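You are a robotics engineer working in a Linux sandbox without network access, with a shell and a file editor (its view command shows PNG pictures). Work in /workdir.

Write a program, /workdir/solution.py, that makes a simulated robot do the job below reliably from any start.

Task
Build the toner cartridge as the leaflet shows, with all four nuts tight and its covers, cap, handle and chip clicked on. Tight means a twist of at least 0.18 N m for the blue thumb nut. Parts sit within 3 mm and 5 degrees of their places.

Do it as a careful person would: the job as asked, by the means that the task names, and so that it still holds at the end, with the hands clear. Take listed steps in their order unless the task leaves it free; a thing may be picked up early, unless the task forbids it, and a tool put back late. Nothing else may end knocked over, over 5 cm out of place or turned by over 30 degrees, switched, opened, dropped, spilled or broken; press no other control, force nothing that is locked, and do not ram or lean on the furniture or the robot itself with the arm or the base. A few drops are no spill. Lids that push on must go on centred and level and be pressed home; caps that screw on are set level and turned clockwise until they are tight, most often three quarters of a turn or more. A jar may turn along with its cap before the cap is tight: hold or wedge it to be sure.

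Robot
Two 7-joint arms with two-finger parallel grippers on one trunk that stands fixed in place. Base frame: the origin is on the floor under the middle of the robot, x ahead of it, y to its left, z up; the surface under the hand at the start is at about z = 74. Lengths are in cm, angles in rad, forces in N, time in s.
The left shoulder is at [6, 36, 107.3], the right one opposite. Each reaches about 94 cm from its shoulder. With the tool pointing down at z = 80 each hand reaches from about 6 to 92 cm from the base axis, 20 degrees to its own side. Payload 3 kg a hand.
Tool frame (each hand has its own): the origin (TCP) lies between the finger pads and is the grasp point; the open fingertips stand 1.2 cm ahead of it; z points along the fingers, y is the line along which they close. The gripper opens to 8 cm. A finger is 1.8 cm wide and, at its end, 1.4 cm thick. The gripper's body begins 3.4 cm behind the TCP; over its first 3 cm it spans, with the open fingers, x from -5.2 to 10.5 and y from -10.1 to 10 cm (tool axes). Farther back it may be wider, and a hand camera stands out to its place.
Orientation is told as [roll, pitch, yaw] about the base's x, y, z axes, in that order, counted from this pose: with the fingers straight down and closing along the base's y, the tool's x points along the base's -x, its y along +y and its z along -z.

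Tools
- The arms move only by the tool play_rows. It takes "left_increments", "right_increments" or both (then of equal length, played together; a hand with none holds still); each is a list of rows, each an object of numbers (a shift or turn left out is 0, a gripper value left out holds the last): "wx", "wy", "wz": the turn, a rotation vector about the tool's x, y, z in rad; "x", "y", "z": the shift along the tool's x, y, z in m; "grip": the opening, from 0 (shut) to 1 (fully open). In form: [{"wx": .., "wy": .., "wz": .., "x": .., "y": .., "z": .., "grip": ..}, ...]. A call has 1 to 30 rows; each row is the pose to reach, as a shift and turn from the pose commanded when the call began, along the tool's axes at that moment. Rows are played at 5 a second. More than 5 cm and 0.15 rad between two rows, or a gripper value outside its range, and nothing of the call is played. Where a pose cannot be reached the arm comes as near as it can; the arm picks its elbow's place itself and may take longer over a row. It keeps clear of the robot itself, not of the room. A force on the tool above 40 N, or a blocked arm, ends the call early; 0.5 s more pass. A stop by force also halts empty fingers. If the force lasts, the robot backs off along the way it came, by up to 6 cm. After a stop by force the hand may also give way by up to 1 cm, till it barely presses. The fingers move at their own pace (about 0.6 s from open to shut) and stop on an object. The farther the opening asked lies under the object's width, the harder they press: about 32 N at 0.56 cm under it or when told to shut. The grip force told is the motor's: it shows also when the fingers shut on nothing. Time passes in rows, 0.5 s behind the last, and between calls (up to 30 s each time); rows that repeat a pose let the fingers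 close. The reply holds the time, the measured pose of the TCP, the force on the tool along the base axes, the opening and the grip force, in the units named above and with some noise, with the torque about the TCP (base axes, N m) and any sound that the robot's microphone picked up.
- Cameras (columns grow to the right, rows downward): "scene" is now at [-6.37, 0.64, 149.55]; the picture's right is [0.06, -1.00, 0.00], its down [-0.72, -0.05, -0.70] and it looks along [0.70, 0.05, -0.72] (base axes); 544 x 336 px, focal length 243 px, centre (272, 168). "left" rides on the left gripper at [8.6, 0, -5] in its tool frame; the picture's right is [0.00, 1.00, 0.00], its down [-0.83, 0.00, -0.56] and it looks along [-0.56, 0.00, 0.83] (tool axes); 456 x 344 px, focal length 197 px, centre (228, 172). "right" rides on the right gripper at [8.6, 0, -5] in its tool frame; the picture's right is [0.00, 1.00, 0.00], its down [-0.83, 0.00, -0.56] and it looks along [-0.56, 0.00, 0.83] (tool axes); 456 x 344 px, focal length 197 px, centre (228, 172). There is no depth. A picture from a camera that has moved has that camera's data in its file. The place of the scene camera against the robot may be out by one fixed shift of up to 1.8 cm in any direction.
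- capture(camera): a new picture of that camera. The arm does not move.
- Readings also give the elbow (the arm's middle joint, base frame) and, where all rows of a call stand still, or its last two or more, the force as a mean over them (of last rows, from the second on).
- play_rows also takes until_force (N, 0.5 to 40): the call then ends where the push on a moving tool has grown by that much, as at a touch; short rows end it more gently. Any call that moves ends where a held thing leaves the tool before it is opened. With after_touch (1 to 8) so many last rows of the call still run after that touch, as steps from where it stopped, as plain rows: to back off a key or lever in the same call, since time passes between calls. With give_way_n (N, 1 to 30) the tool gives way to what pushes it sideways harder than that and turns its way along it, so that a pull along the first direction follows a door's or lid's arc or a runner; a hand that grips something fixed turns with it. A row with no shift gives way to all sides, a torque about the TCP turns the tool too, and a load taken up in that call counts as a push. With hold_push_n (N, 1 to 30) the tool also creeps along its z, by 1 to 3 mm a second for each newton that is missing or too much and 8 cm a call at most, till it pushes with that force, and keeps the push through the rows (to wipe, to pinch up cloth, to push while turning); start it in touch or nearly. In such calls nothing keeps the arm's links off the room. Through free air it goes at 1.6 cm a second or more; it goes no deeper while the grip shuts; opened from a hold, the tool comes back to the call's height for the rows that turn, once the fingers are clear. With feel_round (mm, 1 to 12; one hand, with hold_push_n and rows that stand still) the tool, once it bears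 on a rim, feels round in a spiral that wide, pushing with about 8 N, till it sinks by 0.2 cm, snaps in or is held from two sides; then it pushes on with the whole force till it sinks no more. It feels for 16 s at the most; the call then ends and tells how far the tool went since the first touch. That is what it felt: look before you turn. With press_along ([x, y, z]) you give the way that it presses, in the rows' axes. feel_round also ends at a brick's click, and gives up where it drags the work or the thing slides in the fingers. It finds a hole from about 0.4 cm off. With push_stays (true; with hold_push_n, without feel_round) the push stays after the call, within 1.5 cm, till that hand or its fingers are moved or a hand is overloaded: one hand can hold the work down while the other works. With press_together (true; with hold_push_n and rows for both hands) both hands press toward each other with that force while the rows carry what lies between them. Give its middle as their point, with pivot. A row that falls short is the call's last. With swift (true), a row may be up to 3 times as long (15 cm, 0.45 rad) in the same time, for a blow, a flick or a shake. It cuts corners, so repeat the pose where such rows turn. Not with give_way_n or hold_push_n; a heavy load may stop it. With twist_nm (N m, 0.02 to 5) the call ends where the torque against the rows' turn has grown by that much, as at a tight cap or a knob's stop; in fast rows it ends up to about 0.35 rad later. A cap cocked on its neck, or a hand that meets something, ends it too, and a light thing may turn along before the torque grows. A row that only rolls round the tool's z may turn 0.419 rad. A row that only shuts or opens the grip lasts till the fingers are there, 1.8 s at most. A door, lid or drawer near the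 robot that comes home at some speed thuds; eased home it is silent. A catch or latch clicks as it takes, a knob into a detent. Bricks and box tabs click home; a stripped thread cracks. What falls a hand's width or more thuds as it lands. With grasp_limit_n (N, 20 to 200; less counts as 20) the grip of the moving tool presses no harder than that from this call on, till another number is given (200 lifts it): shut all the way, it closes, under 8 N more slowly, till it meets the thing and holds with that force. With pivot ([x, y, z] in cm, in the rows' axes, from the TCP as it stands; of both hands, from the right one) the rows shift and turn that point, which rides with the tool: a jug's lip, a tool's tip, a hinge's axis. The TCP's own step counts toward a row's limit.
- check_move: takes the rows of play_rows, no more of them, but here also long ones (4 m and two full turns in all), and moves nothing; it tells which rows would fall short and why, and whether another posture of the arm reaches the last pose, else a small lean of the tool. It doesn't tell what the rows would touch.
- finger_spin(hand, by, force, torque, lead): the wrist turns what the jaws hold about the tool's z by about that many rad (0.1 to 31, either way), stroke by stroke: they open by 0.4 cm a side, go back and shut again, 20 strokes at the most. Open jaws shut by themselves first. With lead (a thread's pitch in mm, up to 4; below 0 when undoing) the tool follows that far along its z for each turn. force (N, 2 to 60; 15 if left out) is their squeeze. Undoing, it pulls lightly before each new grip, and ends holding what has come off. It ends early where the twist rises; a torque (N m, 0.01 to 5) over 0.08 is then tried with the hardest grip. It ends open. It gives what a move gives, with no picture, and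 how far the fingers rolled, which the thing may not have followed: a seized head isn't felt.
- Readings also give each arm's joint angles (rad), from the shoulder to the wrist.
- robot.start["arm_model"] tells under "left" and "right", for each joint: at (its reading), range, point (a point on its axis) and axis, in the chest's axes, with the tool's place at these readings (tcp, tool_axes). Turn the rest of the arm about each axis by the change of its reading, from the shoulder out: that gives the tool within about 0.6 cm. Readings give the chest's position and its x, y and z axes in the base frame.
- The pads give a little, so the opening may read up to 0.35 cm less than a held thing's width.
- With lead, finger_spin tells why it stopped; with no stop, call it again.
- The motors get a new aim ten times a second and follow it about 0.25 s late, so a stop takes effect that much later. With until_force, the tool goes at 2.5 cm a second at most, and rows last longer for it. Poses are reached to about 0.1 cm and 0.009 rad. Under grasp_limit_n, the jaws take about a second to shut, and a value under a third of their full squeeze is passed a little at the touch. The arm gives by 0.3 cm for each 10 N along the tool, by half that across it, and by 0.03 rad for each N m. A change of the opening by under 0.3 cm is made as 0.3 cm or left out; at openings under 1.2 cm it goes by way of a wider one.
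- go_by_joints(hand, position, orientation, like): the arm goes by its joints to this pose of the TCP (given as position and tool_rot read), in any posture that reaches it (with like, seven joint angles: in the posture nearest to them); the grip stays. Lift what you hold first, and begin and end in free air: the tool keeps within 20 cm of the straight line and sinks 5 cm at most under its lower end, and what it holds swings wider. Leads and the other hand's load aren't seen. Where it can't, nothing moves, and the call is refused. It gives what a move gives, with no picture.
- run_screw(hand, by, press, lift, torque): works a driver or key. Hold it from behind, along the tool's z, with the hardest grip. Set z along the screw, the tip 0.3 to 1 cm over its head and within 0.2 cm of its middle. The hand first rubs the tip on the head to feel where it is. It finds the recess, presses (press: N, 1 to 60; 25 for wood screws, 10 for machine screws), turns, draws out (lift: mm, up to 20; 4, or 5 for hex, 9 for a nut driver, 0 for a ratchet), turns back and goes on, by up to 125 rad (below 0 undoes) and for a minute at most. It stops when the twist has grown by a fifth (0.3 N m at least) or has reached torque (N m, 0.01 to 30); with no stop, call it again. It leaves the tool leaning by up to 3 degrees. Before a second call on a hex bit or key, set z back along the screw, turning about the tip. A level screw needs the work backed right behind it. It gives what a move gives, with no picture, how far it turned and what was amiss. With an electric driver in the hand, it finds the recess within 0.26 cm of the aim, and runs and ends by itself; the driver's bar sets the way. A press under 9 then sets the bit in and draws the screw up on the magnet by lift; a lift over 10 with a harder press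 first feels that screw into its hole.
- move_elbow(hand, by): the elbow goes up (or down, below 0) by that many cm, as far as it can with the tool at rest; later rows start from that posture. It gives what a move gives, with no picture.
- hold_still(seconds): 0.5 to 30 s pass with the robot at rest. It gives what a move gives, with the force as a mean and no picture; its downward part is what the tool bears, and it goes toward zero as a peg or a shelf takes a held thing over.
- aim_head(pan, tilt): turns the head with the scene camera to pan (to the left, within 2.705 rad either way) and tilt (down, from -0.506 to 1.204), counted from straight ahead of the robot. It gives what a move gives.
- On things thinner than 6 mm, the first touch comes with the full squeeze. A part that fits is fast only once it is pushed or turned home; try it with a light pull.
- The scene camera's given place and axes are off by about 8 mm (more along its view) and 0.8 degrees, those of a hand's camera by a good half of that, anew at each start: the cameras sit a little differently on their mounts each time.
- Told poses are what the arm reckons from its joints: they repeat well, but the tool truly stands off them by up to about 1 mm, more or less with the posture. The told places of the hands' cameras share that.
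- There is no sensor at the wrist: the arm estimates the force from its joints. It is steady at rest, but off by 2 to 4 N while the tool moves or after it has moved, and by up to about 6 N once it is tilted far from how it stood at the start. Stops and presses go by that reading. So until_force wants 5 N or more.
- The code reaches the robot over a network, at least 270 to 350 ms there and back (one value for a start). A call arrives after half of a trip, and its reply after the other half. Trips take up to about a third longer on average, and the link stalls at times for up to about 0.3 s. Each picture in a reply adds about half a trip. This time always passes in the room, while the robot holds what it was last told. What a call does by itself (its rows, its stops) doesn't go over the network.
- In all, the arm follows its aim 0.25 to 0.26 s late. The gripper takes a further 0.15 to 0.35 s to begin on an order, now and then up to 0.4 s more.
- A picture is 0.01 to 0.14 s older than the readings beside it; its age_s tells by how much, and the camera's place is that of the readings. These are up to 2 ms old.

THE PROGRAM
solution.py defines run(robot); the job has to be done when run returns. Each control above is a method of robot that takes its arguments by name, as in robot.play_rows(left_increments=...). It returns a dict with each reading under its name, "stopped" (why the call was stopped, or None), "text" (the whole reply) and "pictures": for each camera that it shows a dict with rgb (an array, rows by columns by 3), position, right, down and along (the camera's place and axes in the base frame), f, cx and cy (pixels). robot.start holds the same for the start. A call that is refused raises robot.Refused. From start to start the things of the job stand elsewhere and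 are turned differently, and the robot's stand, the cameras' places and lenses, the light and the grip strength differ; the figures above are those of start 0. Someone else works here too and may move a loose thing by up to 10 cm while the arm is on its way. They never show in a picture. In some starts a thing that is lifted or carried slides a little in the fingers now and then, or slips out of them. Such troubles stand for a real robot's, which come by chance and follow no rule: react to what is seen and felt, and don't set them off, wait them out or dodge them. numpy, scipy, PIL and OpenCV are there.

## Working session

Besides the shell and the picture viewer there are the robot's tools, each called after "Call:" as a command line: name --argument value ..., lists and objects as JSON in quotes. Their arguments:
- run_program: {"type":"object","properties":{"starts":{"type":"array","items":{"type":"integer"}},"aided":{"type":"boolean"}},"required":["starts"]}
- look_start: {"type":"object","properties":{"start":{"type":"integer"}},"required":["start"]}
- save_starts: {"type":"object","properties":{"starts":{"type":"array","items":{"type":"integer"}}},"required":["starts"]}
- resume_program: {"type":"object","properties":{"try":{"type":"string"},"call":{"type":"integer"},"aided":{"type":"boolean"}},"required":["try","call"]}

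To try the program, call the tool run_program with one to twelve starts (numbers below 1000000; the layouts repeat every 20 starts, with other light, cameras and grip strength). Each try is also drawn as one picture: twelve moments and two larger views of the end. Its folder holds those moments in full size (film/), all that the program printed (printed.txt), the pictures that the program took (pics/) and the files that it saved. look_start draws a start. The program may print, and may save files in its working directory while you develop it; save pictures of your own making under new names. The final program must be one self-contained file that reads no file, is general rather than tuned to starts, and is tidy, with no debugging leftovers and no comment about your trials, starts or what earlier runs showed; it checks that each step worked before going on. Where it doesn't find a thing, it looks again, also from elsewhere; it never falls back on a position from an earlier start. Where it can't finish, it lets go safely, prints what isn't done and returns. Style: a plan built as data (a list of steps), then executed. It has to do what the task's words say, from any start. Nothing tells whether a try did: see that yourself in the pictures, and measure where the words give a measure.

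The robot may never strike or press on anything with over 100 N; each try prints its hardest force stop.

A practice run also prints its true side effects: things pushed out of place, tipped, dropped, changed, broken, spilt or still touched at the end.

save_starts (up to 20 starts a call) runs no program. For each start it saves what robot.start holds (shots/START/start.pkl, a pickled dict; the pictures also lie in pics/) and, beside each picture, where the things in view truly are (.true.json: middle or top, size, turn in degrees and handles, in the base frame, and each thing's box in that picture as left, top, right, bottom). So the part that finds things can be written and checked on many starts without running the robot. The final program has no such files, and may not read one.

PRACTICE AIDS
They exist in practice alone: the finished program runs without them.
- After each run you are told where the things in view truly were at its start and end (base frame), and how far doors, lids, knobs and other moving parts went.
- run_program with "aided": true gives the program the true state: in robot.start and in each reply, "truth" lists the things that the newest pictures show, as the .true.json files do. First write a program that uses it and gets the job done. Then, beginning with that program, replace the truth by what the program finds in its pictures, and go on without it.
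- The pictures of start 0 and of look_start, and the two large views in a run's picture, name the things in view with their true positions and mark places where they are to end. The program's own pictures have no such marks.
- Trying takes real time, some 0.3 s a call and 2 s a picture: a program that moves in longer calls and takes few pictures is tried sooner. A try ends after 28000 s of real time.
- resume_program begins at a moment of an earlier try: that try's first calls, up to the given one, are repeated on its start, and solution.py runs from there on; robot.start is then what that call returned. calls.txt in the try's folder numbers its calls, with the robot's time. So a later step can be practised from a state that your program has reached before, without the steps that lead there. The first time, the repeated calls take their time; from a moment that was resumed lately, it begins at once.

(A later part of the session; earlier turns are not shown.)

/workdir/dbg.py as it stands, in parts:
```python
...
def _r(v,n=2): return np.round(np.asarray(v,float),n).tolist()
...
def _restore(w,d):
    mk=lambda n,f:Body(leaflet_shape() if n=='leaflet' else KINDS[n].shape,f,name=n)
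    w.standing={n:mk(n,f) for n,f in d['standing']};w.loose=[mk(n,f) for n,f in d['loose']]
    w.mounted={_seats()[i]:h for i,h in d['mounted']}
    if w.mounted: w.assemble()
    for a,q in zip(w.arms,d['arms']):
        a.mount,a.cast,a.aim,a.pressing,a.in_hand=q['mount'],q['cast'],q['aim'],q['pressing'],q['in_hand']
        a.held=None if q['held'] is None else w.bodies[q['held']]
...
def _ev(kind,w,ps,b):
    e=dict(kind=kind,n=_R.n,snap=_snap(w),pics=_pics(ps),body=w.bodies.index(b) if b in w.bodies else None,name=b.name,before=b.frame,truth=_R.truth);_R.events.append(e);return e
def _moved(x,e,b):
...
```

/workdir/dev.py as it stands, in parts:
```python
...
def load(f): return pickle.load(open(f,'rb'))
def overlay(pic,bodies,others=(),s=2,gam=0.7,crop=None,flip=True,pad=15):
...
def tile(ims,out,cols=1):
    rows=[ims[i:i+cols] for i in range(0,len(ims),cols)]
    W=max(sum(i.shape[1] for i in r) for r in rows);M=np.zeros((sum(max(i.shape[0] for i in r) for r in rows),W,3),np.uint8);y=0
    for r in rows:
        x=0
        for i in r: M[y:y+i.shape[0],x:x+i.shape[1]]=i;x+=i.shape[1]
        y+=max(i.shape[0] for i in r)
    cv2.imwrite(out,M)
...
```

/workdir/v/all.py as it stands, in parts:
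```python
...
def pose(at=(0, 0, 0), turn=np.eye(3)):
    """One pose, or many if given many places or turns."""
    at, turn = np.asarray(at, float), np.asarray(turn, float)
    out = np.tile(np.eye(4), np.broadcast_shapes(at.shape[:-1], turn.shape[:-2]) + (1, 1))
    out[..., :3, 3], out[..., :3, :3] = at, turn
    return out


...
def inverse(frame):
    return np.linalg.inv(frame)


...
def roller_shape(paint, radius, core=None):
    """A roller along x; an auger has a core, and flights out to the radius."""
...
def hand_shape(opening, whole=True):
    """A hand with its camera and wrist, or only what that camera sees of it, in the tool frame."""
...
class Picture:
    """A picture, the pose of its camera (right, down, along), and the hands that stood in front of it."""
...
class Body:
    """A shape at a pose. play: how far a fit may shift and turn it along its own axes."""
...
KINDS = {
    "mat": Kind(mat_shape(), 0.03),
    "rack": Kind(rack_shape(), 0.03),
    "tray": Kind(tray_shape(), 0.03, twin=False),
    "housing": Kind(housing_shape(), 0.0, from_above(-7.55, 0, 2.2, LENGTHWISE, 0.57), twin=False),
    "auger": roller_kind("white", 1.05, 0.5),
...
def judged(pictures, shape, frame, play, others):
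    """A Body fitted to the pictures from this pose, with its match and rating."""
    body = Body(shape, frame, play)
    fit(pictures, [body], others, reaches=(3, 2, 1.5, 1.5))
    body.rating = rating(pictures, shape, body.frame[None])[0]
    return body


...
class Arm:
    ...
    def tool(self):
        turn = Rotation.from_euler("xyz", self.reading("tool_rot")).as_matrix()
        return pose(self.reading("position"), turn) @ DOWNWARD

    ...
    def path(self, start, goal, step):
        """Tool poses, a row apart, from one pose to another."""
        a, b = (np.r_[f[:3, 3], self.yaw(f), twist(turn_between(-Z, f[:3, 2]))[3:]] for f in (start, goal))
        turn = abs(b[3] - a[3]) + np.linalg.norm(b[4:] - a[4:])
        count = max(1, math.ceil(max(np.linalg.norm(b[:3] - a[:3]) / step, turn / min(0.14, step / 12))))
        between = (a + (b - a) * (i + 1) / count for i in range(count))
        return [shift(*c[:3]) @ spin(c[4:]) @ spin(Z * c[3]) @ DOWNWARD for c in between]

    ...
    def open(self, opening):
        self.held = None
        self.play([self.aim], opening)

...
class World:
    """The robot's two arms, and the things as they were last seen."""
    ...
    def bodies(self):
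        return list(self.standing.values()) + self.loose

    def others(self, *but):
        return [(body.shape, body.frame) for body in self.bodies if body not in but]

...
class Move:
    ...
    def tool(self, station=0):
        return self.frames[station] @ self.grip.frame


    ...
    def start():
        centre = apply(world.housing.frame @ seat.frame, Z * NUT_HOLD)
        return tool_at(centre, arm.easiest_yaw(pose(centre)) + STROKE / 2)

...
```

Call:
run_program --starts '[243,20,22,24]' --aided true

```text
start 243: the program ran to its end; ended at 77 s after 34 calls; force stops 0; side effects: none; picture: runs/017_start243/film.png
truly, at the start (base frame, cm): cartridge housing middle [70.2, 4.8, 76.9], turned -90.0 degrees; toner auger middle [64.9, 50.1, 76.6], turned 0.0 degrees; supply roller middle [64.9, 44.9, 76.6], turned 0.0 degrees; developer roller middle [64.9, 39.7, 76.6], turned 0.0 degrees; imaging drum middle [64.9, 34.3, 76.6], turned 0.0 degrees; charge roller middle [64.9, 29.1, 76.6], turned 0.0 degrees; metering bar middle [67.0, -30.6, 75.8], turned 0.0 degrees; bearing bar middle [59.0, -36.2, 75.9], turned -90.0 degrees; bearing bar middle [75.0, -36.2, 75.9], turned -90.0 degrees; hopper lid middle [67.0, -15.3, 76.3], turned 0.0 degrees; drum guard middle [67.0, -23.2, 76.5], turned 0.0 degrees; blue thumb nut middle [57.4, 17.7, 75.3], turned -90.0 degrees; blue thumb nut middle [57.4, 5.7, 75.3], turned -90.0 degrees; blue thumb nut middle [57.4, 11.7, 75.3], turned -90.0 degrees; blue thumb nut middle [53.0, 12.2, 75.3], turned 139.0 degrees; filler cap middle [52.6, -3.8, 75.3], turned -146.0 degrees
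truly, at the end (base frame, cm): cartridge housing middle [70.2, 4.8, 76.9], turned -90.0 degrees; toner auger middle [65.7, 5.0, 75.9], turned -90.0 degrees; supply roller middle [64.9, 44.9, 76.6], turned 0.0 degrees; developer roller middle [64.9, 39.7, 76.6], turned 0.0 degrees; imaging drum middle [64.9, 34.3, 76.6], turned 0.0 degrees; charge roller middle [64.9, 29.1, 76.6], turned 0.0 degrees; metering bar middle [67.0, -30.6, 75.8], turned 0.0 degrees; bearing bar middle [59.0, -36.2, 75.9], turned -90.0 degrees; bearing bar middle [75.0, -36.2, 75.9], turned -90.0 degrees; hopper lid middle [67.0, -15.3, 76.3], turned 0.0 degrees; drum guard middle [67.0, -23.2, 76.5], turned 0.0 degrees; blue thumb nut middle [57.4, 17.7, 75.3], turned -90.0 degrees; blue thumb nut middle [57.4, 5.7, 75.3], turned -90.0 degrees; blue thumb nut middle [57.4, 11.7, 75.3], turned -90.0 degrees; blue thumb nut middle [53.0, 12.2, 75.3], turned 139.0 degrees; filler cap middle [52.6, -3.8, 75.3], turned -146.0 degrees
not examine(world, arm, part, move.tool() if move else arm.tool):
           ~~~~~~~^^^^^^^^^^^^^^^^^^^^^^^^^^^^^^^^^^^^^^^^^^^^^^^^^^^^^
  File "solution.py", line 1469, in examine
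    return world.refind(pictures, part)
           ~~~~~~~~~~~~^^^^^^^^^^^^^^^^
  File "solution.py", line 1919, in g
    m=after(x,b,*a,**k) if after else x
      ~~~~~^^^^^^^^^^^^
  File "solution.py", line 1938, in <lambda>
    _wrap(World,'refind',lambda x,e,w,ps,b:_moved(x,e,b),lambda w,ps,b:_ev('refind',w,ps,b))
                                           ~~~~~~^^^^^^^
  File "solution.py", line 1928, in _moved
    return f"#{_R.events.index(e)} {b.name} {x} {b.match:.2f}/{b.rating:.2f} d{_r(d[:3])}{_r(d[3:],3)} at{_r(b.centre)} slant{slant(b.frame):.2f} err{_err(b)}"
               ~~~~~~~~~~~~~~~^^^
ValueError: The truth value of an array with more than one element is ambiguous. Use a.any() or a.all()

start 20: the program ran to its end; ended at 192 s after 88 calls; force stops 0; side effects: none; picture: runs/017_start20/film.png
truly, at the start (base frame, cm): cartridge housing middle [71.5, 7.8, 76.9], turned -88.0 degrees; toner auger middle [64.0, 51.3, 76.6], turned 4.0 degrees; supply roller middle [64.4, 46.1, 76.6], turned 4.0 degrees; developer roller middle [64.7, 40.9, 76.6], turned 4.0 degrees; imaging drum middle [65.1, 35.5, 76.6], turned 4.0 degrees; charge roller middle [65.5, 30.3, 76.6], turned 4.0 degrees; metering bar middle [64.0, -29.9, 75.8], turned 4.0 degrees; bearing bar middle [56.4, -36.1, 75.9], turned -86.0 degrees; bearing bar middle [72.4, -34.9, 75.9], turned -86.0 degrees; hopper lid middle [62.9, -14.7, 76.3], turned 4.0 degrees; drum guard middle [63.5, -22.6, 76.5], turned 4.0 degrees; blue thumb nut middle [57.2, 17.9, 75.3], turned -91.0 degrees; blue thumb nut middle [58.7, 6.3, 75.3], turned 8.0 degrees; blue thumb nut middle [57.1, 11.9, 75.3], turned -91.0 degrees; blue thumb nut middle [51.8, 0.2, 75.3], turned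 23.0 degrees; filler cap middle [52.0, 5.7, 75.3], turned -149.0 degrees
truly, at the end (base frame, cm): cartridge housing middle [71.5, 7.8, 76.9], turned -88.0 degrees; toner auger middle [71.9, 7.4, 78.6], turned -180.0 degrees; supply roller middle [64.4, 46.1, 76.6], turned 4.0 degrees; developer roller middle [64.7, 40.9, 76.6], turned 4.0 degrees; imaging drum middle [65.1, 35.5, 76.6], turned 4.0 degrees; charge roller middle [65.5, 30.3, 76.6], turned 4.0 degrees; metering bar middle [64.0, -29.9, 75.8], turned 4.0 degrees; bearing bar middle [56.4, -36.1, 75.9], turned -86.0 degrees; bearing bar middle [72.4, -34.9, 75.9], turned -86.0 degrees; hopper lid middle [62.9, -14.7, 76.3], turned 4.0 degrees; drum guard middle [63.5, -22.6, 76.5], turned 4.0 degrees; blue thumb nut middle [57.2, 17.9, 75.3], turned -91.0 degrees; blue thumb nut middle [58.7, 6.3, 75.3], turned 8.0 degrees; blue thumb nut middle [57.1, 11.9, 75.3], turned -91.0 degrees; blue thumb nut middle [51.8, 0.2, 75.3], turned 23.0 degrees; filler cap middle [52.0, 5.7, 75.3], turned -149.0 degrees
  the auger can't be mounted as it is held
  the auger can't be mounted as it is held
  the auger can't be mounted as it is held
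  the auger can't be mounted as it is held
not examine(world, arm, part, move.tool() if move else arm.tool):
           ~~~~~~~^^^^^^^^^^^^^^^^^^^^^^^^^^^^^^^^^^^^^^^^^^^^^^^^^^^^^
  File "solution.py", line 1469, in examine
    return world.refind(pictures, part)
           ~~~~~~~~~~~~^^^^^^^^^^^^^^^^
  File "solution.py", line 1919, in g
    m=after(x,b,*a,**k) if after else x
      ~~~~~^^^^^^^^^^^^
  File "solution.py", line 1938, in <lambda>
    _wrap(World,'refind',lambda x,e,w,ps,b:_moved(x,e,b),lambda w,ps,b:_ev('refind',w,ps,b))
                                           ~~~~~~^^^^^^^
  File "solution.py", line 1928, in _moved
    return f"#{_R.events.index(e)} {b.name} {x} {b.match:.2f}/{b.rating:.2f} d{_r(d[:3])}{_r(d[3:],3)} at{_r(b.centre)} slant{slant(b.frame):.2f} err{_err(b)}"
               ~~~~~~~~~~~~~~~^^^
ValueError: The truth value of an array with more than one element is ambiguous. Use a.any() or a.all()

start 22: the program ran to its end; ended at 104 s after 46 calls; force stops 0; side effects: none; picture: runs/017_start22/film.png
truly, at the start (base frame, cm): cartridge housing middle [72.4, 12.3, 76.9], turned -99.0 degrees; toner auger middle [64.3, 56.2, 76.6], turned -1.0 degrees; supply roller middle [64.2, 51.0, 76.6], turned -1.0 degrees; developer roller middle [64.1, 45.8, 76.6], turned -1.0 degrees; imaging drum middle [64.0, 40.4, 76.6], turned -1.0 degrees; charge roller middle [63.9, 35.2, 76.6], turned -1.0 degrees; metering bar middle [64.0, -25.2, 75.8], turned -7.0 degrees; bearing bar middle [55.4, -29.9, 75.9], turned -97.0 degrees; bearing bar middle [71.3, -31.7, 75.9], turned -97.0 degrees; hopper lid middle [65.8, -10.1, 76.3], turned -7.0 degrees; drum guard middle [64.9, -17.9, 76.5], turned -7.0 degrees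; blue thumb nut middle [54.0, 24.9, 75.3], turned 35.0 degrees; blue thumb nut middle [49.6, 1.6, 75.3], turned 84.0 degrees; blue thumb nut middle [55.6, 16.3, 75.3], turned -5.0 degrees; blue thumb nut middle [56.1, 1.8, 75.3], turned 27.0 degrees; filler cap middle [48.2, 6.3, 75.1], turned 44.0 degrees
truly, at the end (base frame, cm): cartridge housing middle [71.4, 12.3, 76.9], turned -99.0 degrees; toner auger middle [71.7, 12.5, 78.6], turned 171.0 degrees; supply roller middle [64.2, 51.0, 76.6], turned -1.0 degrees; developer roller middle [64.1, 45.8, 76.6], turned -1.0 degrees; imaging drum middle [64.0, 40.4, 76.6], turned -1.0 degrees; charge roller middle [63.9, 35.2, 76.6], turned -1.0 degrees; metering bar middle [64.0, -25.2, 75.8], turned -7.0 degrees; bearing bar middle [55.4, -29.9, 75.9], turned -97.0 degrees; bearing bar middle [71.3, -31.7, 75.9], turned -97.0 degrees; hopper lid middle [65.8, -10.1, 76.3], turned -7.0 degrees; drum guard middle [64.9, -17.9, 76.5], turned -7.0 degrees; blue thumb nut middle [54.0, 24.9, 75.3], turned 35.0 degrees; blue thumb nut middle [49.6, 1.6, 75.3], turned 84.0 degrees; blue thumb nut middle [55.6, 16.3, 75.3], turned -5.0 degrees; blue thumb nut middle [56.1, 1.8, 75.3], turned 27.0 degrees; filler cap middle [48.2, 6.3, 75.1], turned 44.0 degrees
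  the auger can't be mounted as it is held
not examine(world, arm, part, move.tool() if move else arm.tool):
           ~~~~~~~^^^^^^^^^^^^^^^^^^^^^^^^^^^^^^^^^^^^^^^^^^^^^^^^^^^^^
  File "solution.py", line 1469, in examine
    return world.refind(pictures, part)
           ~~~~~~~~~~~~^^^^^^^^^^^^^^^^
  File "solution.py", line 1919, in g
    m=after(x,b,*a,**k) if after else x
      ~~~~~^^^^^^^^^^^^
  File "solution.py", line 1938, in <lambda>
    _wrap(World,'refind',lambda x,e,w,ps,b:_moved(x,e,b),lambda w,ps,b:_ev('refind',w,ps,b))
                                           ~~~~~~^^^^^^^
  File "solution.py", line 1928, in _moved
    return f"#{_R.events.index(e)} {b.name} {x} {b.match:.2f}/{b.rating:.2f} d{_r(d[:3])}{_r(d[3:],3)} at{_r(b.centre)} slant{slant(b.frame):.2f} err{_err(b)}"
               ~~~~~~~~~~~~~~~^^^
ValueError: The truth value of an array with more than one element is ambiguous. Use a.any() or a.all()

start 24: the program ran to its end; ended at 314 s after 143 calls; force stops 0; side effects: none; picture: runs/017_start24/film.png
truly, at the start (base frame, cm): cartridge housing middle [71.0, 5.9, 76.9], turned -93.0 degrees; toner auger middle [66.6, 46.4, 76.6], turned 1.0 degrees; supply roller middle [66.7, 41.2, 76.6], turned 1.0 degrees; developer roller middle [66.8, 36.0, 76.6], turned 1.0 degrees; imaging drum middle [66.9, 30.6, 76.6], turned 1.0 degrees; charge roller middle [67.0, 25.4, 76.6], turned 1.0 degrees; metering bar middle [64.6, -35.0, 75.8], turned -2.0 degrees; bearing bar middle [56.4, -40.4, 75.9], turned -92.0 degrees; bearing bar middle [72.4, -40.9, 75.9], turned -92.0 degrees; hopper lid middle [65.0, -19.8, 76.3], turned -2.0 degrees; drum guard middle [64.8, -27.7, 76.5], turned -2.0 degrees; blue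 thumb nut middle [48.4, -9.9, 75.1], turned -21.0 degrees; blue thumb nut middle [54.4, -2.8, 75.3], turned -12.0 degrees; blue thumb nut middle [57.4, 6.7, 75.3], turned -90.0 degrees; blue thumb nut middle [55.9, -8.2, 75.3], turned -139.0 degrees; filler cap middle [50.1, -4.9, 75.3], turned -95.0 degrees
truly, at the end (base frame, cm): cartridge housing middle [70.9, 5.8, 76.9], turned -92.0 degrees; toner auger middle [69.0, 28.4, 75.6], turned 48.0 degrees; supply roller middle [68.2, 48.9, 76.6], turned 9.0 degrees; developer roller middle [69.0, 43.8, 76.6], turned 9.0 degrees; imaging drum middle [69.9, 38.5, 76.6], turned 9.0 degrees; charge roller middle [70.5, 34.3, 77.1], turned 13.0 degrees; metering bar middle [64.6, -35.0, 75.8], turned -2.0 degrees; bearing bar middle [56.4, -40.4, 75.9], turned -92.0 degrees; bearing bar middle [72.4, -40.9, 75.9], turned -92.0 degrees; hopper lid middle [65.0, -19.8, 76.3], turned -2.0 degrees; drum guard middle [64.8, -27.7, 76.5], turned -2.0 degrees; blue thumb nut middle [48.4, -9.9, 75.1], turned -21.0 degrees; blue thumb nut middle [54.4, -2.8, 75.3], turned -12.0 degrees; blue thumb nut middle [57.4, 6.7, 75.3], turned -90.0 degrees; blue thumb nut middle [55.9, -8.2, 75.3], turned -139.0 degrees; filler cap middle [50.1, -4.9, 75.3], turned -95.0 degrees
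  the auger can't be mounted as it is held
  the auger is not to be seen in the hand
  the fingers did not close on the auger
  the auger is not to be seen in the hand
  the auger can't be mounted as it is held
  the auger can't be mounted as it is held
  the auger is not to be seen in the hand
  the fingers did not close on the auger
  the fingers did not close on the auger
STOP 2 lay in the auger the auger is not home
```

```bash
cd /workdir && sed -i 's/_R.events.index(e)/e["i"]/; s/e=dict(kind=kind,/e=dict(i=len(_R.events),kind=kind,/' dbg.py && sed -i "s/#{e\[\"i\"\]}/#{e['i']}/" dbg.py && for s in 243 24; do echo; cut -c1-330 runs/017_start$s/log.txt | grep -v '^ ' | head -60; done
```

```text
[0 0] ===== 0 find the parts
[12 26] refind #0 housing True 0.87/1.04 d[0.12, 0.23, -0.18][-0.0, 0.0, -0.005] at[70.24, 4.75, 76.92] slant0.00 err[0.04, -0.05, 0.02] 
[12 26] housing 1.90 [0.03, -0.08, 0.05]; rack 1.76 ; tray 1.51 ; mat 1.80 ; leaflet 0.00 ; drum 1.70 [0.05, -0.08, -0.0]; supply 1.86 [0.03, -0.05, -0.05]; developer 1.61 [0.04, -0.03, -0.12]; charge 1.44 [0.03, -0.14, 0.02]; auger 1.17 [0.1, -0.06, -0.14]; guard 2.24 [-0.03, -0.07, 0.03]; metering 2.01 [-0.1, -0.03, 0.01]; lid
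[12 26] ===== 1 set the housing within reach
[12 26] ===== 2 lay in the auger
[12 26] route left seat=True c4.30 w2.1 lean[0.6, 0.6] tool[65.0, 50.05, 77.5] to[65.78, 4.77, 77.95] 
[17 45] refind #1 auger True 0.48/0.60 d[-0.01, -0.05, 0.01][0.0, -0.004, -0.003] at[64.99, 50.0, 76.47] slant0.00 err[0.09, -0.1, -0.13] 
[17 45] is_on False 
[17 45] route left seat=True c4.30 w2.1 lean[0.6, 0.6] tool[64.98, 50.01, 77.51] to[65.78, 4.77, 77.95] 
[19 51]    . l {'until_force': 8} at [64.95, 50.02, 77.51] F [0.2, -0.1, 0.0] M [0.14, -0.31, -0.05] op 3.5 0.0   
[20 53] take op 2.01 f 29.1 
[22 58]  check_hold #2 auger  0.67/0.55 d[-0.26, -0.02, -1.0][-0.0, 0.001, -0.006] at[65.89, 5.01, 79.57] slant0.00 err[-0.01, 0.11, -1.13] 
[22 58]  refind #3 housing True 0.91/0.48 d[0.05, 0.01, 0.02][0.0, 0.0, 0.002] at[70.27, 4.73, 76.97] slant0.00 err[0.07, -0.07, 0.07] 
[24 60]  check_hold #4 auger  0.69/0.50 d[0.01, 0.01, 0.02][0.0, 0.003, 0.001] at[65.83, 4.8, 78.6] slant0.01 err[0.03, 0.2, -1.1] 
[24 60]  refind #5 housing True 0.92/0.47 d[0.01, -0.0, -0.01][0.0, -0.0, -0.0] at[70.29, 4.72, 76.96] slant0.00 err[0.09, -0.08, 0.06] 
[26 64]    . l {'until_force': 7} at [65.86, 4.52, 80.01] F [-0.4, -0.2, -2.7] M [0.2, -0.32, -0.1] op 2.01 29.0   
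[27 64]  check_hold #6 auger  0.64/0.49 d[0.03, -0.01, 0.05][0.0, 0.001, 0.0] at[65.84, 4.74, 78.03] slant0.00 err[0.04, 0.14, -1.07] 
[27 64] put_on True rel[0.02, 0.01, 2.12] 
[29 68] is_on True 
[33 72] refind #7 housing True 0.82/0.88 d[-0.04, -0.05, -0.04][0.0, 0.0, 0.0] at[70.24, 4.67, 76.92] slant0.00 err[0.04, -0.13, 0.02] 
[33 72] Traceback (most recent call last):
ValueError: The truth value of an array with more than one element is ambiguous. Use a.any() or a.all()


[0 0] ===== 0 find the parts
[12 26] refind #0 housing True 0.86/1.20 d[-0.27, 0.03, 0.09][-0.0, -0.0, 0.012] at[70.97, 5.91, 76.89] slant0.00 err[-0.03, 0.01, -0.01] 
[12 26] housing 2.05 [-0.03, 0.01, 0.05]; rack 1.76 ; tray 1.46 ; mat 1.82 ; leaflet 0.00 ; drum 1.69 [-0.01, 0.13, 0.03]; supply 1.79 [-0.07, 0.17, -0.05]; developer 1.58 [-0.03, 0.16, -0.03]; charge 1.48 [-0.03, -0.02, 0.03]; auger 1.21 [-0.07, 0.13, -0.1]; guard 2.19 [0.02, 0.01, 0.02]; metering 1.99 [-0.01, -0.1, -0.08]; lid
[12 26] ===== 1 set the housing within reach
[12 26] ===== 2 lay in the auger
[12 26] route left seat=True c4.31 w2.1 lean[0.6, 0.6] tool[66.54, 46.53, 77.54] to[66.52, 6.11, 77.95] 
[17 46] refind #1 auger True 0.43/0.68 d[-0.01, 0.06, 0.12][0.0, 0.002, -0.003] at[66.54, 46.47, 76.62] slant0.00 err[-0.06, 0.07, 0.02] 
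[17 46] is_on False 
[17 46] route left seat=True c4.27 w2.1 lean[0.6, 0.6] tool[66.54, 46.46, 77.66] to[66.52, 6.11, 77.95] 
[20 53]    . l {'until_force': 8} at [66.49, 46.44, 77.65] F [0.1, 0.4, 0.3] M [-0.03, 0.27, 0.15] op 3.53 0.1   
[21 54] take op 1.98 f 44.1 
[23 60]  check_hold #2 auger  0.56/0.55 d[-1.16, 0.06, -0.5][-0.0, -0.101, 0.001] at[66.61, 7.24, 80.05] slant0.10 err[0.01, 1.14, -0.45] 
[23 60]  refind #3 housing True 0.87/0.56 d[-0.0, -0.08, 0.03][0.0, -0.0, -0.001] at[70.96, 5.83, 76.98] slant0.00 err[-0.04, -0.07, 0.08] 
[23 60] put_on TROUBLE the auger can't be mounted as it is held
[25 67]  check_hold #4 auger  0.58/0.46 d[-0.04, 0.08, -0.16][0.0, -0.008, -0.001] at[66.6, 46.56, 78.52] slant0.01 err[-1.3, 0.06, -0.48] 
[28 73]    . l {'until_force': 7} at [67.99, 46.39, 78.57] F [-1.9, -1.3, 2.4] M [0.15, 0.01, -0.1] op 1.98 44.0 stopped in row 4 (left hand): the force on the tool changed by as much as was asked; the commanded pose now lies on the row's line, as far along as the tool got  
[30 76] set_down None 
[30 76] is_on False 
[30 76] route left seat=True c4.17 w2.1 lean[0.59, 0.6] tool[66.62, 46.51, 78.04] to[66.51, 6.03, 77.98] 
[34 81] refind #5 auger True 0.41/0.80 d[3.2, 0.35, -0.71][-0.041, -0.005, -3.097] at[69.83, 46.92, 76.31] slant0.02 err[1.93, 0.42, -0.39] 
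[34 81] is_on False 
[34 81] route left seat=True c4.41 w2.1 lean[0.58, 0.6] tool[69.85, 46.91, 77.35] to[66.51, 6.03, 77.98] 
[39 95]    . l {'until_force': 8} at [69.77, 46.9, 77.42] F [-0.1, -0.5, -1.6] M [0.04, -0.19, 0.0] op 3.48 0.1   
[40 97] take op 1.99 f 43.8 
[42 102]  check_hold TROUBLE the auger is not to be seen in the hand
[42 102] put_on TROUBLE the auger is not to be seen in the hand
[44 109]  check_hold TROUBLE the auger is not to be seen in the hand
[46 113]    . l {'until_force': 7} at [69.84, 46.92, 77.5] F [-0.5, -0.6, 0.0] M [0.19, 0.04, -0.02] op 2.01 43.7   
[48 116] set_down None 
[48 116] is_on False 
[48 116] route left seat=True c4.17 w2.1 lean[0.58, 0.6] tool[69.84, 46.92, 77.5] to[66.51, 6.03, 77.98] 
[52 121] refind #8 auger True 0.42/0.79 d[3.46, 0.29, 0.96][-0.119, -0.002, -3.129] at[66.4, 46.41, 77.48] slant0.06 err[-1.6, -0.59, 0.68] 
[52 121] is_on False 
[52 121] route left seat=True c4.23 w2.1 lean[0.66, 0.6] tool[66.34, 46.41, 78.53] to[66.51, 6.03, 77.98] 
[55 129]    . l {'until_force': 8} at [66.36, 46.34, 78.53] F [-1.6, 0.4, 0.2] M [0.14, -0.2, -0.4] op 3.51 0.1   
[58 134] take TROUBLE the fingers did not close on the auger
[58 134] is_on False 
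[58 134] route left seat=True c4.21 w2.1 lean[0.66, 0.6] tool[66.34, 46.41, 78.53] to[66.51, 6.03, 77.98] 
[62 140] refind #9 auger True 0.36/0.81 d[-2.66, -0.33, -0.41][-0.02, -0.001, -3.109] at[63.8, 45.9, 76.92] slant0.04 err[-4.2, -0.7, 0.12] 
[62 140] is_on False 
[62 140] route left seat=True c4.33 w2.1 lean[0.64, 0.6] tool[63.75, 45.89, 77.97] to[66.51, 6.03, 77.98] 
[64 146]    . l {'until_force': 8} at [63.7, 45.84, 78.01] F [-1.3, -1.4, -1.0] M [0.12, -0.35, -0.1] op 3.53 0.0   
[65 148] take op 1.92 f 44.3 
[67 153]  check_hold TROUBLE the auger is not to be seen in the hand
[67 153] put_on TROUBLE the auger is not to be seen in the hand
[69 159]  check_hold TROUBLE the auger is not to be seen in the hand
[72 164]    . l {'until_force': 7} at [63.72, 45.9, 78.08] F [-1.4, 0.1, -1.4] M [0.07, -0.28, -0.09] op 1.92 44.5   
[74 168] set_down None 
[74 168] is_on False 
[74 168] route left seat=True c4.31 w2.1 lean[0.65, 0.6] tool[63.72, 45.89, 78.08] to[66.51, 6.03, 77.98] 
[78 173] refind #12 auger True 0.48/0.75 d[1.33, 0.38, -0.48][-0.001, 0.023, -0.028] at[62.51, 45.39, 76.5] slant0.07 err[-5.59, -0.61, -0.2] 
[78 173] is_on False 
[78 173] route left seat=True c5.06 w2.1 lean[0.67, 0.6] tool[62.44, 45.37, 77.54] to[66.51, 6.03, 77.98] 
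[81 180]    . l {'until_force': 8} at [62.42, 45.32, 77.48] F [-1.8, 0.1, 0.1] M [-0.01, -0.47, -0.22] op 3.51 0.1   
[82 182] take op 1.96 f 44.4 
[84 187]  check_hold #13 auger  0.51/0.59 d[-0.78, 0.05, -0.35][0.0, -0.123, -0.005] at[66.56, 6.86, 80.14] slant0.12 err[-0.34, -4.94, -0.26] 
[84 187]  refind #14 housing True 0.88/0.57 d[-0.01, -0.01, 0.01][0.0, -0.0, 0.0] at[70.95, 5.81, 76.99] slant0.00 err[-0.05, -0.09, 0.09] 
[84 187] put_on TROUBLE the auger can't be mounted as it is held
[86 194]  check_hold #15 auger  0.46/0.56 d[-0.03, -0.05, -0.63][0.0, 0.042, 0.004] at[62.7, 45.46, 77.98] slant0.11 err[-4.7, -0.44, -1.72] 
[88 199]    . l {'until_force': 7} at [61.52, 45.36, 78.65] F [-0.1, -0.6, -0.5] M [0.27, 0.01, -0.06] op 1.96 43.8 stopped in row 4 (left hand): the force on the tool changed by as much as was asked; the commanded pose now lies on the row's line, as far along as the tool got  
```

```bash
cd /workdir && cat > ev.py <<'EOF'
# replay of logged events
from dev import *
import dev, json
from PIL import Image
class FR:
    def __init__(s): s.start=load('shots/0/start.pkl')
exec(open('/workdir/dbg.py').read().split('def _pics')[0].split('def _r(')[1].join(['def _r(','']))
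_NM=dict(housing='housing',auger='auger',supply='supply',developer='developer',charge='charge',drum='imaging',bar='bearing',lid='lid',metering='metering',guard='guard',nut='nut',cap='cap',chip='chip',handle='handle')
def terr(e,b):
    c=[np.array(q['centre']) for q in e['truth'] if _NM.get(b.name,'#') in q['name']]
    return min((b.centre-x for x in c),key=np.linalg.norm).round(2) if c else None
def rd(run): return run if os.path.isdir(run) else sorted(glob.glob(f"/workdir/runs/{int(run.split('_')[0]):03d}_start{run.split('_')[1]}*"))[0]
@functools.lru_cache(None)
def events(run): return load(rd(run)+'/events.pkl')
def picture(run,q):
    f=f"{rd(run)}/pics/{q['call']:03d}_{q['name']}";d=json.load(open(f+'.json'));d['rgb']=np.array(Image.open(f+'.png').convert('RGB'))
    p=Picture(d,q['name'],cast=q['cast'],hands=[(hand_shape(q['hands'][0][0],False),q['hands'][0][1]),(hand_shape(q['hands'][1][0]),q['hands'][1][1])]);p.camera=q['camera'];p.tool=q['hands'][0][1];return p
def event(run,i):
    e=events(run)[i];w=World(FR());_restore(w,e['snap'])
    for a,q in zip(w.arms,e['snap']['arms']):
        a.news[a.name+'_position']=q['tool'][:3,3];a.news[a.name+'_tool_rot']=Rotation.from_matrix(q['tool'][:3,:3]@np.diag([-1.,1,-1])).as_euler('xyz');a.news[a.name+'_opening']=q['opening']
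    b=w.bodies[e['body']] if e['body'] is not None else Body(KINDS[e['name']].shape,e['before'],name=e['name'])
    return e,w,[picture(run,q) for q in e['pics']],b
def show(items,s=1.5,cols=2,crop=None,out='v/e.png',pad=25):
    ims=[]
    for run,i in items:
        e,w,ps,b=event(run,i);b.frame=e.get('after',b.frame)
        ims+=[overlay(p,[b],w.others(b),s=s,crop=crop,pad=pad) for p in ps]
    tile(ims,out,cols)
if __name__=='__main__':
    a=sys.argv[1:];s=float(a[0]);items=[];run=None
    for x in a[2:]:
        if '_' in x: run=x
        else: items.append((run,int(x)))
    show(items,abs(s),int(a[1]),'auto' if s<0 else None)
EOF
cat runs/017_start243/pics/017_left.json | head -c 600; python3 ev.py 1.6 2 17_243 1 2 17_24 2
```

```text
cat: runs/017_start243/pics/017_left.json: No such file or directory
Traceback (most recent call last):
  File "/workdir/ev.py", line 35, in <module>
    show(items,abs(s),int(a[1]),'auto' if s<0 else None)
    ~~~~^^^^^^^^^^^^^^^^^^^^^^^^^^^^^^^^^^^^^^^^^^^^^^^^
  File "/workdir/ev.py", line 27, in show
    e,w,ps,b=event(run,i);b.frame=e.get('after',b.frame)
             ~~~~~^^^^^^^
  File "/workdir/ev.py", line 23, in event
    return e,w,[picture(run,q) for q in e['pics']],b
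                ~~~~~~~^^^^^^^
  File "/workdir/ev.py", line 16, in picture
    f=f"{rd(run)}/pics/{q['call']:03d}_{q['name']}";d=json.load(open(f+'.json'));d['rgb']=np.array(Image.open(f+'.png').convert('RGB'))
                                                                ~~~~^^^^^^^^^^^
FileNotFoundError: [Errno 2] No such file or directory: '/workdir/runs/017_start243/pics/017_left.json'
```

View /workdir/v/e.png

```text
The path /workdir/v/e.png does not exist. Please provide a valid path.
```

```bash
cd /workdir && ls runs/017_start243/pics | tr '\n' ' '; cat runs/017_start243/calls.txt | tr '\n' ';'
```

```text
000_left.json 000_left.png 000_right.json 000_right.png 000_scene.json 000_scene.png 002_right.json 002_right.png 004_left.json 004_left.png 007_left.json 007_left.png 009_right.json 009_right.png 012_right.json 012_right.png 015_left.json 015_left.png 019_left.json 019_left.png 022_left.json 022_left.png 029_left.json 029_left.png 031_left.json 031_left.png 035_left.json 035_left.png 040_left.json 040_left.png 042_left.json 042_left.png 1 1.7 s play_rows;2 2.0 s capture;3 4.2 s play_rows;4 4.6 s capture;5 11.3 s play_rows;6 11.7 s capture;7 15.2 s play_rows;8 15.5 s capture;9 20.4 s play_rows;10 20.7 s capture;11 25.6 s play_rows;12 25.9 s capture;13 39.6 s play_rows;14 43.1 s play_rows;15 43.4 s capture;16 45.4 s play_rows;17 45.7 s capture;18 49.2 s play_rows;19 51.3 s play_rows;20 52.7 s play_rows;21 58.2 s play_rows;22 58.5 s capture;23 60.5 s play_rows;24 60.9 s capture;25 62.6 s play_rows;26 64.0 s play_rows;27 64.4 s capture;28 66.2 s play_rows;29 67.8 s play_rows;30 69.9 s play_rows;31 70.2 s capture;32 72.1 s play_rows;33 72.4 s capture;34 76.9 s play_rows;
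```

```bash
cd /workdir && python3 - <<'EOF'
s=open('ev.py').read()
s=s.replace("""def picture(run,q):
    f=f"{rd(run)}/pics/{q['call']:03d}_{q['name']}";""","""@functools.lru_cache(None)
def picmap(run):
    c=[int(l.split()[0]) for l in open(rd(run)+'/calls.txt') if 'capture' in l]
    f=sorted((x[:-4] for x in glob.glob(rd(run)+'/pics/*.png')),key=lambda x:int(os.path.basename(x).split('_')[0]))
    return dict(zip(c[::-1],f[::-1]))
def picture(run,q):
    f=picmap(run)[q['call']];""")
open('ev.py','w').write(s)
EOF
python3 ev.py 1.6 2 17_243 1 2 17_24 2
```

```text
(no output)
```

View /workdir/v/e.png

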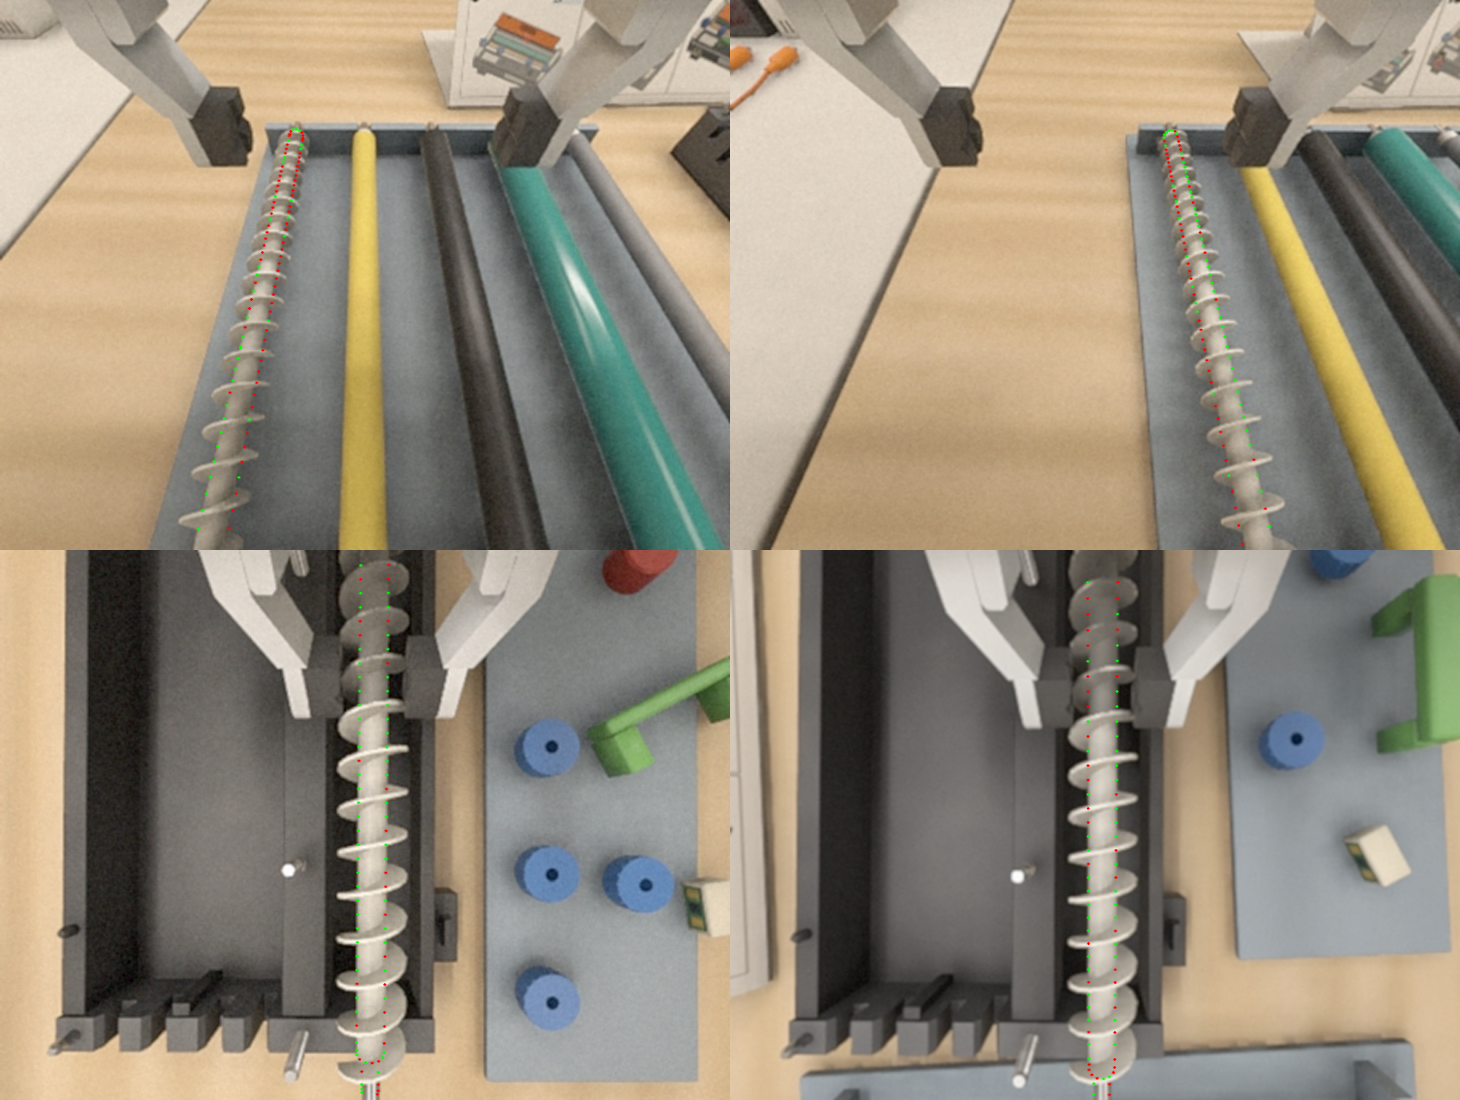

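```bash
cd /workdir && cat > t5.py <<'EOF'
from ev import *
for run,i in (('17_243',2),('17_243',4),('17_24',2),('17_20',2),('17_22',3)):
    e,w,ps,b=event(run,i)
    if e['kind']!='hold': print(run,e['kind']);continue
    a=[a for a in w.arms if a.held][0];f=a.tool@inverse(KINDS['auger'].grips[-1].frame)
    if i==4: f=e['before'];
    b.frame=f;er=terr(e,b);b.frame=pose(-er)@f
    out=[]
    for r in (.38,.4,.42,.44,.46,.48,.5):
        j=judged(ps,roller_shape('white',1.05,r),b.frame,np.array([.05,.1,.01,1e-4,.01,.01]),w.others(b));out.append(f'{r}:{j.match:.2f}/{j.rating:.2f}')
    print(run,er,out)
e,w,ps,b=event('17_243',2)
tile([cv2.resize(ps[0].rgb[:120,150:310,::-1].astype(np.uint8),None,fx=5,fy=5,interpolation=cv2.INTER_CUBIC)],'v/e.png')
EOF
python3 t5.py; grep -h "err" runs/017_start2[02]/log.txt | cut -c1-200 | head -40
```

```text
17_243 [ 0.   -0.15 -0.13] ['0.38:0.41/0.38', '0.4:0.53/0.37', '0.42:0.49/0.37', '0.44:0.54/0.47', '0.46:0.62/0.35', '0.48:0.56/0.39', '0.5:0.46/0.33']
17_243 [ 0.02  0.21 -1.12] ['0.38:0.45/0.30', '0.4:0.39/0.26', '0.42:0.43/0.34', '0.44:0.58/0.37', '0.46:0.68/0.40', '0.48:0.57/0.34', '0.5:0.49/0.33']
17_24 [-0.09 -0.02  0.04] ['0.38:0.42/0.33', '0.4:0.44/0.33', '0.42:0.43/0.40', '0.44:0.47/0.35', '0.46:0.52/0.35', '0.48:0.47/0.35', '0.5:0.39/0.34']
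17_20 [ 0.03 -0.02 -0.09] ['0.38:0.51/0.33', '0.4:0.45/0.38', '0.42:0.46/0.38', '0.44:0.53/0.33', '0.46:0.57/0.38', '0.48:0.58/0.38', '0.5:0.49/0.39']
17_22 [-0.5  -3.36  0.29] ['0.38:0.57/0.29', '0.4:0.48/0.31', '0.42:0.51/0.30', '0.44:0.63/0.35', '0.46:0.66/0.32', '0.48:0.60/0.38', '0.5:0.54/0.32']
[12 26] refind #0 housing True 0.85/1.10 d[-0.33, 0.27, -0.07][0.0, 0.0, 0.001] at[71.48, 7.8, 76.89] slant0.00 err[-0.02, 0.0, -0.01] 
[17 46] refind #1 auger True 0.42/0.65 d[0.01, -0.09, 0.09][-0.0, -0.002, -0.005] at[64.04, 51.26, 76.54] slant0.00 err[0.04, -0.04, -0.06] 
[22 58]  check_hold #2 auger  0.55/0.49 d[0.03, 0.03, -0.07][0.0, -0.154, -0.004] at[66.96, 7.55, 80.54] slant0.16 err[0.06, -0.05, -0.16] 
[22 58]  refind #3 housing True 0.86/0.52 d[0.04, 0.03, -0.01][-0.0, 0.0, 0.001] at[71.51, 7.79, 76.94] slant0.00 err[0.01, -0.01, 0.04] 
[32 77] refind #5 auger True 0.44/0.81 d[3.23, 0.08, -0.25][-0.027, 0.007, -3.135] at[67.29, 51.61, 76.84] slant0.02 err[3.29, 0.31, 0.24] 
[39 93]  check_hold #6 auger  0.50/0.51 d[-0.46, 0.01, -0.08][0.001, -0.113, -0.013] at[67.27, 7.99, 80.59] slant0.11 err[0.17, -2.81, 0.29] 
[39 93]  refind #7 housing True 0.88/0.53 d[-0.0, -0.0, 0.0][-0.0, 0.0, 0.0] at[71.51, 7.79, 76.94] slant0.00 err[0.01, -0.01, 0.04] 
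[49 112] refind #9 auger True 0.49/0.68 d[0.56, -0.05, -0.29][0.0, -0.052, 0.0] at[67.85, 51.6, 76.94] slant0.04 err[3.35, 0.3, 0.14] 
[55 126]  check_hold #10 auger  0.53/0.64 d[-0.4, 0.02, 0.22][0.001, -0.141, -0.012] at[66.91, 8.04, 80.84] slant0.14 err[0.11, -2.96, 0.34] 
[55 126]  refind #11 housing True 0.86/0.56 d[0.0, -0.02, 0.0][-0.0, 0.0, -0.0] at[71.51, 7.77, 76.94] slant0.00 err[0.01, -0.03, 0.04] 
[67 147] refind #13 auger True 0.48/0.67 d[1.45, -0.07, -0.81][-0.008, -0.006, -0.013] at[69.38, 51.63, 77.33] slant0.04 err[4.48, 0.33, 0.13] 
[74 162]  check_hold #14 auger  0.51/0.58 d[-0.74, 0.06, -0.71][0.0, -0.132, -0.004] at[67.14, 8.4, 79.78] slant0.13 err[0.24, -3.7, -0.82] 
[74 162]  refind #15 housing True 0.88/0.56 d[0.01, 0.01, 0.01][-0.0, 0.0, -0.001] at[71.52, 7.78, 76.96] slant0.00 err[0.02, -0.02, 0.06] 
[76 169]  check_hold #16 auger  0.49/0.60 d[-0.82, 0.05, 0.34][-0.0, -0.019, 0.001] at[70.12, 7.68, 80.56] slant0.02 err[-2.78, -0.22, -0.94] 
[86 184] refind #17 housing True 0.81/0.80 d[-0.03, -0.02, 0.01][0.0, 0.0, -0.001] at[71.49, 7.76, 76.96] slant0.00 err[-0.01, -0.04, 0.06] 
    return f"#{_R.events.index(e)} {b.name} {x} {b.match:.2f}/{b.rating:.2f} d{_r(d[:3])}{_r(d[3:],3)} at{_r(b.centre)} slant{slant(b.frame):.2f} err{_err(b)}"
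[12 25] refind #0 housing True 0.89/1.11 d[0.05, -0.38, -0.07][0.0, 0.0, -0.001] at[72.39, 12.24, 76.92] slant0.00 err[-0.01, -0.06, 0.02] 
[17 44] refind #1 housing True 0.88/0.83 d[-0.03, -0.02, 0.0][0.0, 0.0, -0.0] at[72.35, 12.2, 76.95] slant0.00 err[-0.05, -0.1, 0.05] 
[28 62] refind #2 auger True 0.57/0.83 d[-3.32, 0.03, 0.36][-0.027, 0.005, 3.137] at[67.63, 56.09, 76.79] slant0.02 err[3.33, -0.11, 0.19] 
[34 77]  check_hold #3 auger  0.71/0.57 d[-0.78, 0.05, -0.92][0.001, -0.096, -0.007] at[67.37, 13.71, 79.67] slant0.09 err[-0.33, -2.59, -0.63] 
[34 77]  refind #4 housing True 0.88/0.48 d[-0.01, 0.03, -0.02][-0.0, 0.0, -0.001] at[71.36, 12.21, 76.95] slant0.00 err[-0.04, -0.09, 0.05] 
[36 84]  check_hold #5 auger  0.73/0.63 d[-0.06, 0.04, -0.28][0.0, 0.037, -0.002] at[69.27, 12.49, 79.99] slant0.04 err[-2.43, 0.29, -1.21] 
[44 96] refind #6 housing True 0.88/0.74 d[-0.01, 0.02, 0.05][0.0, 0.0, 0.001] at[71.35, 12.23, 77.0] slant0.00 err[-0.05, -0.07, 0.1] 
    return f"#{_R.events.index(e)} {b.name} {x} {b.match:.2f}/{b.rating:.2f} d{_r(d[:3])}{_r(d[3:],3)} at{_r(b.centre)} slant{slant(b.frame):.2f} err{_err(b)}"
```

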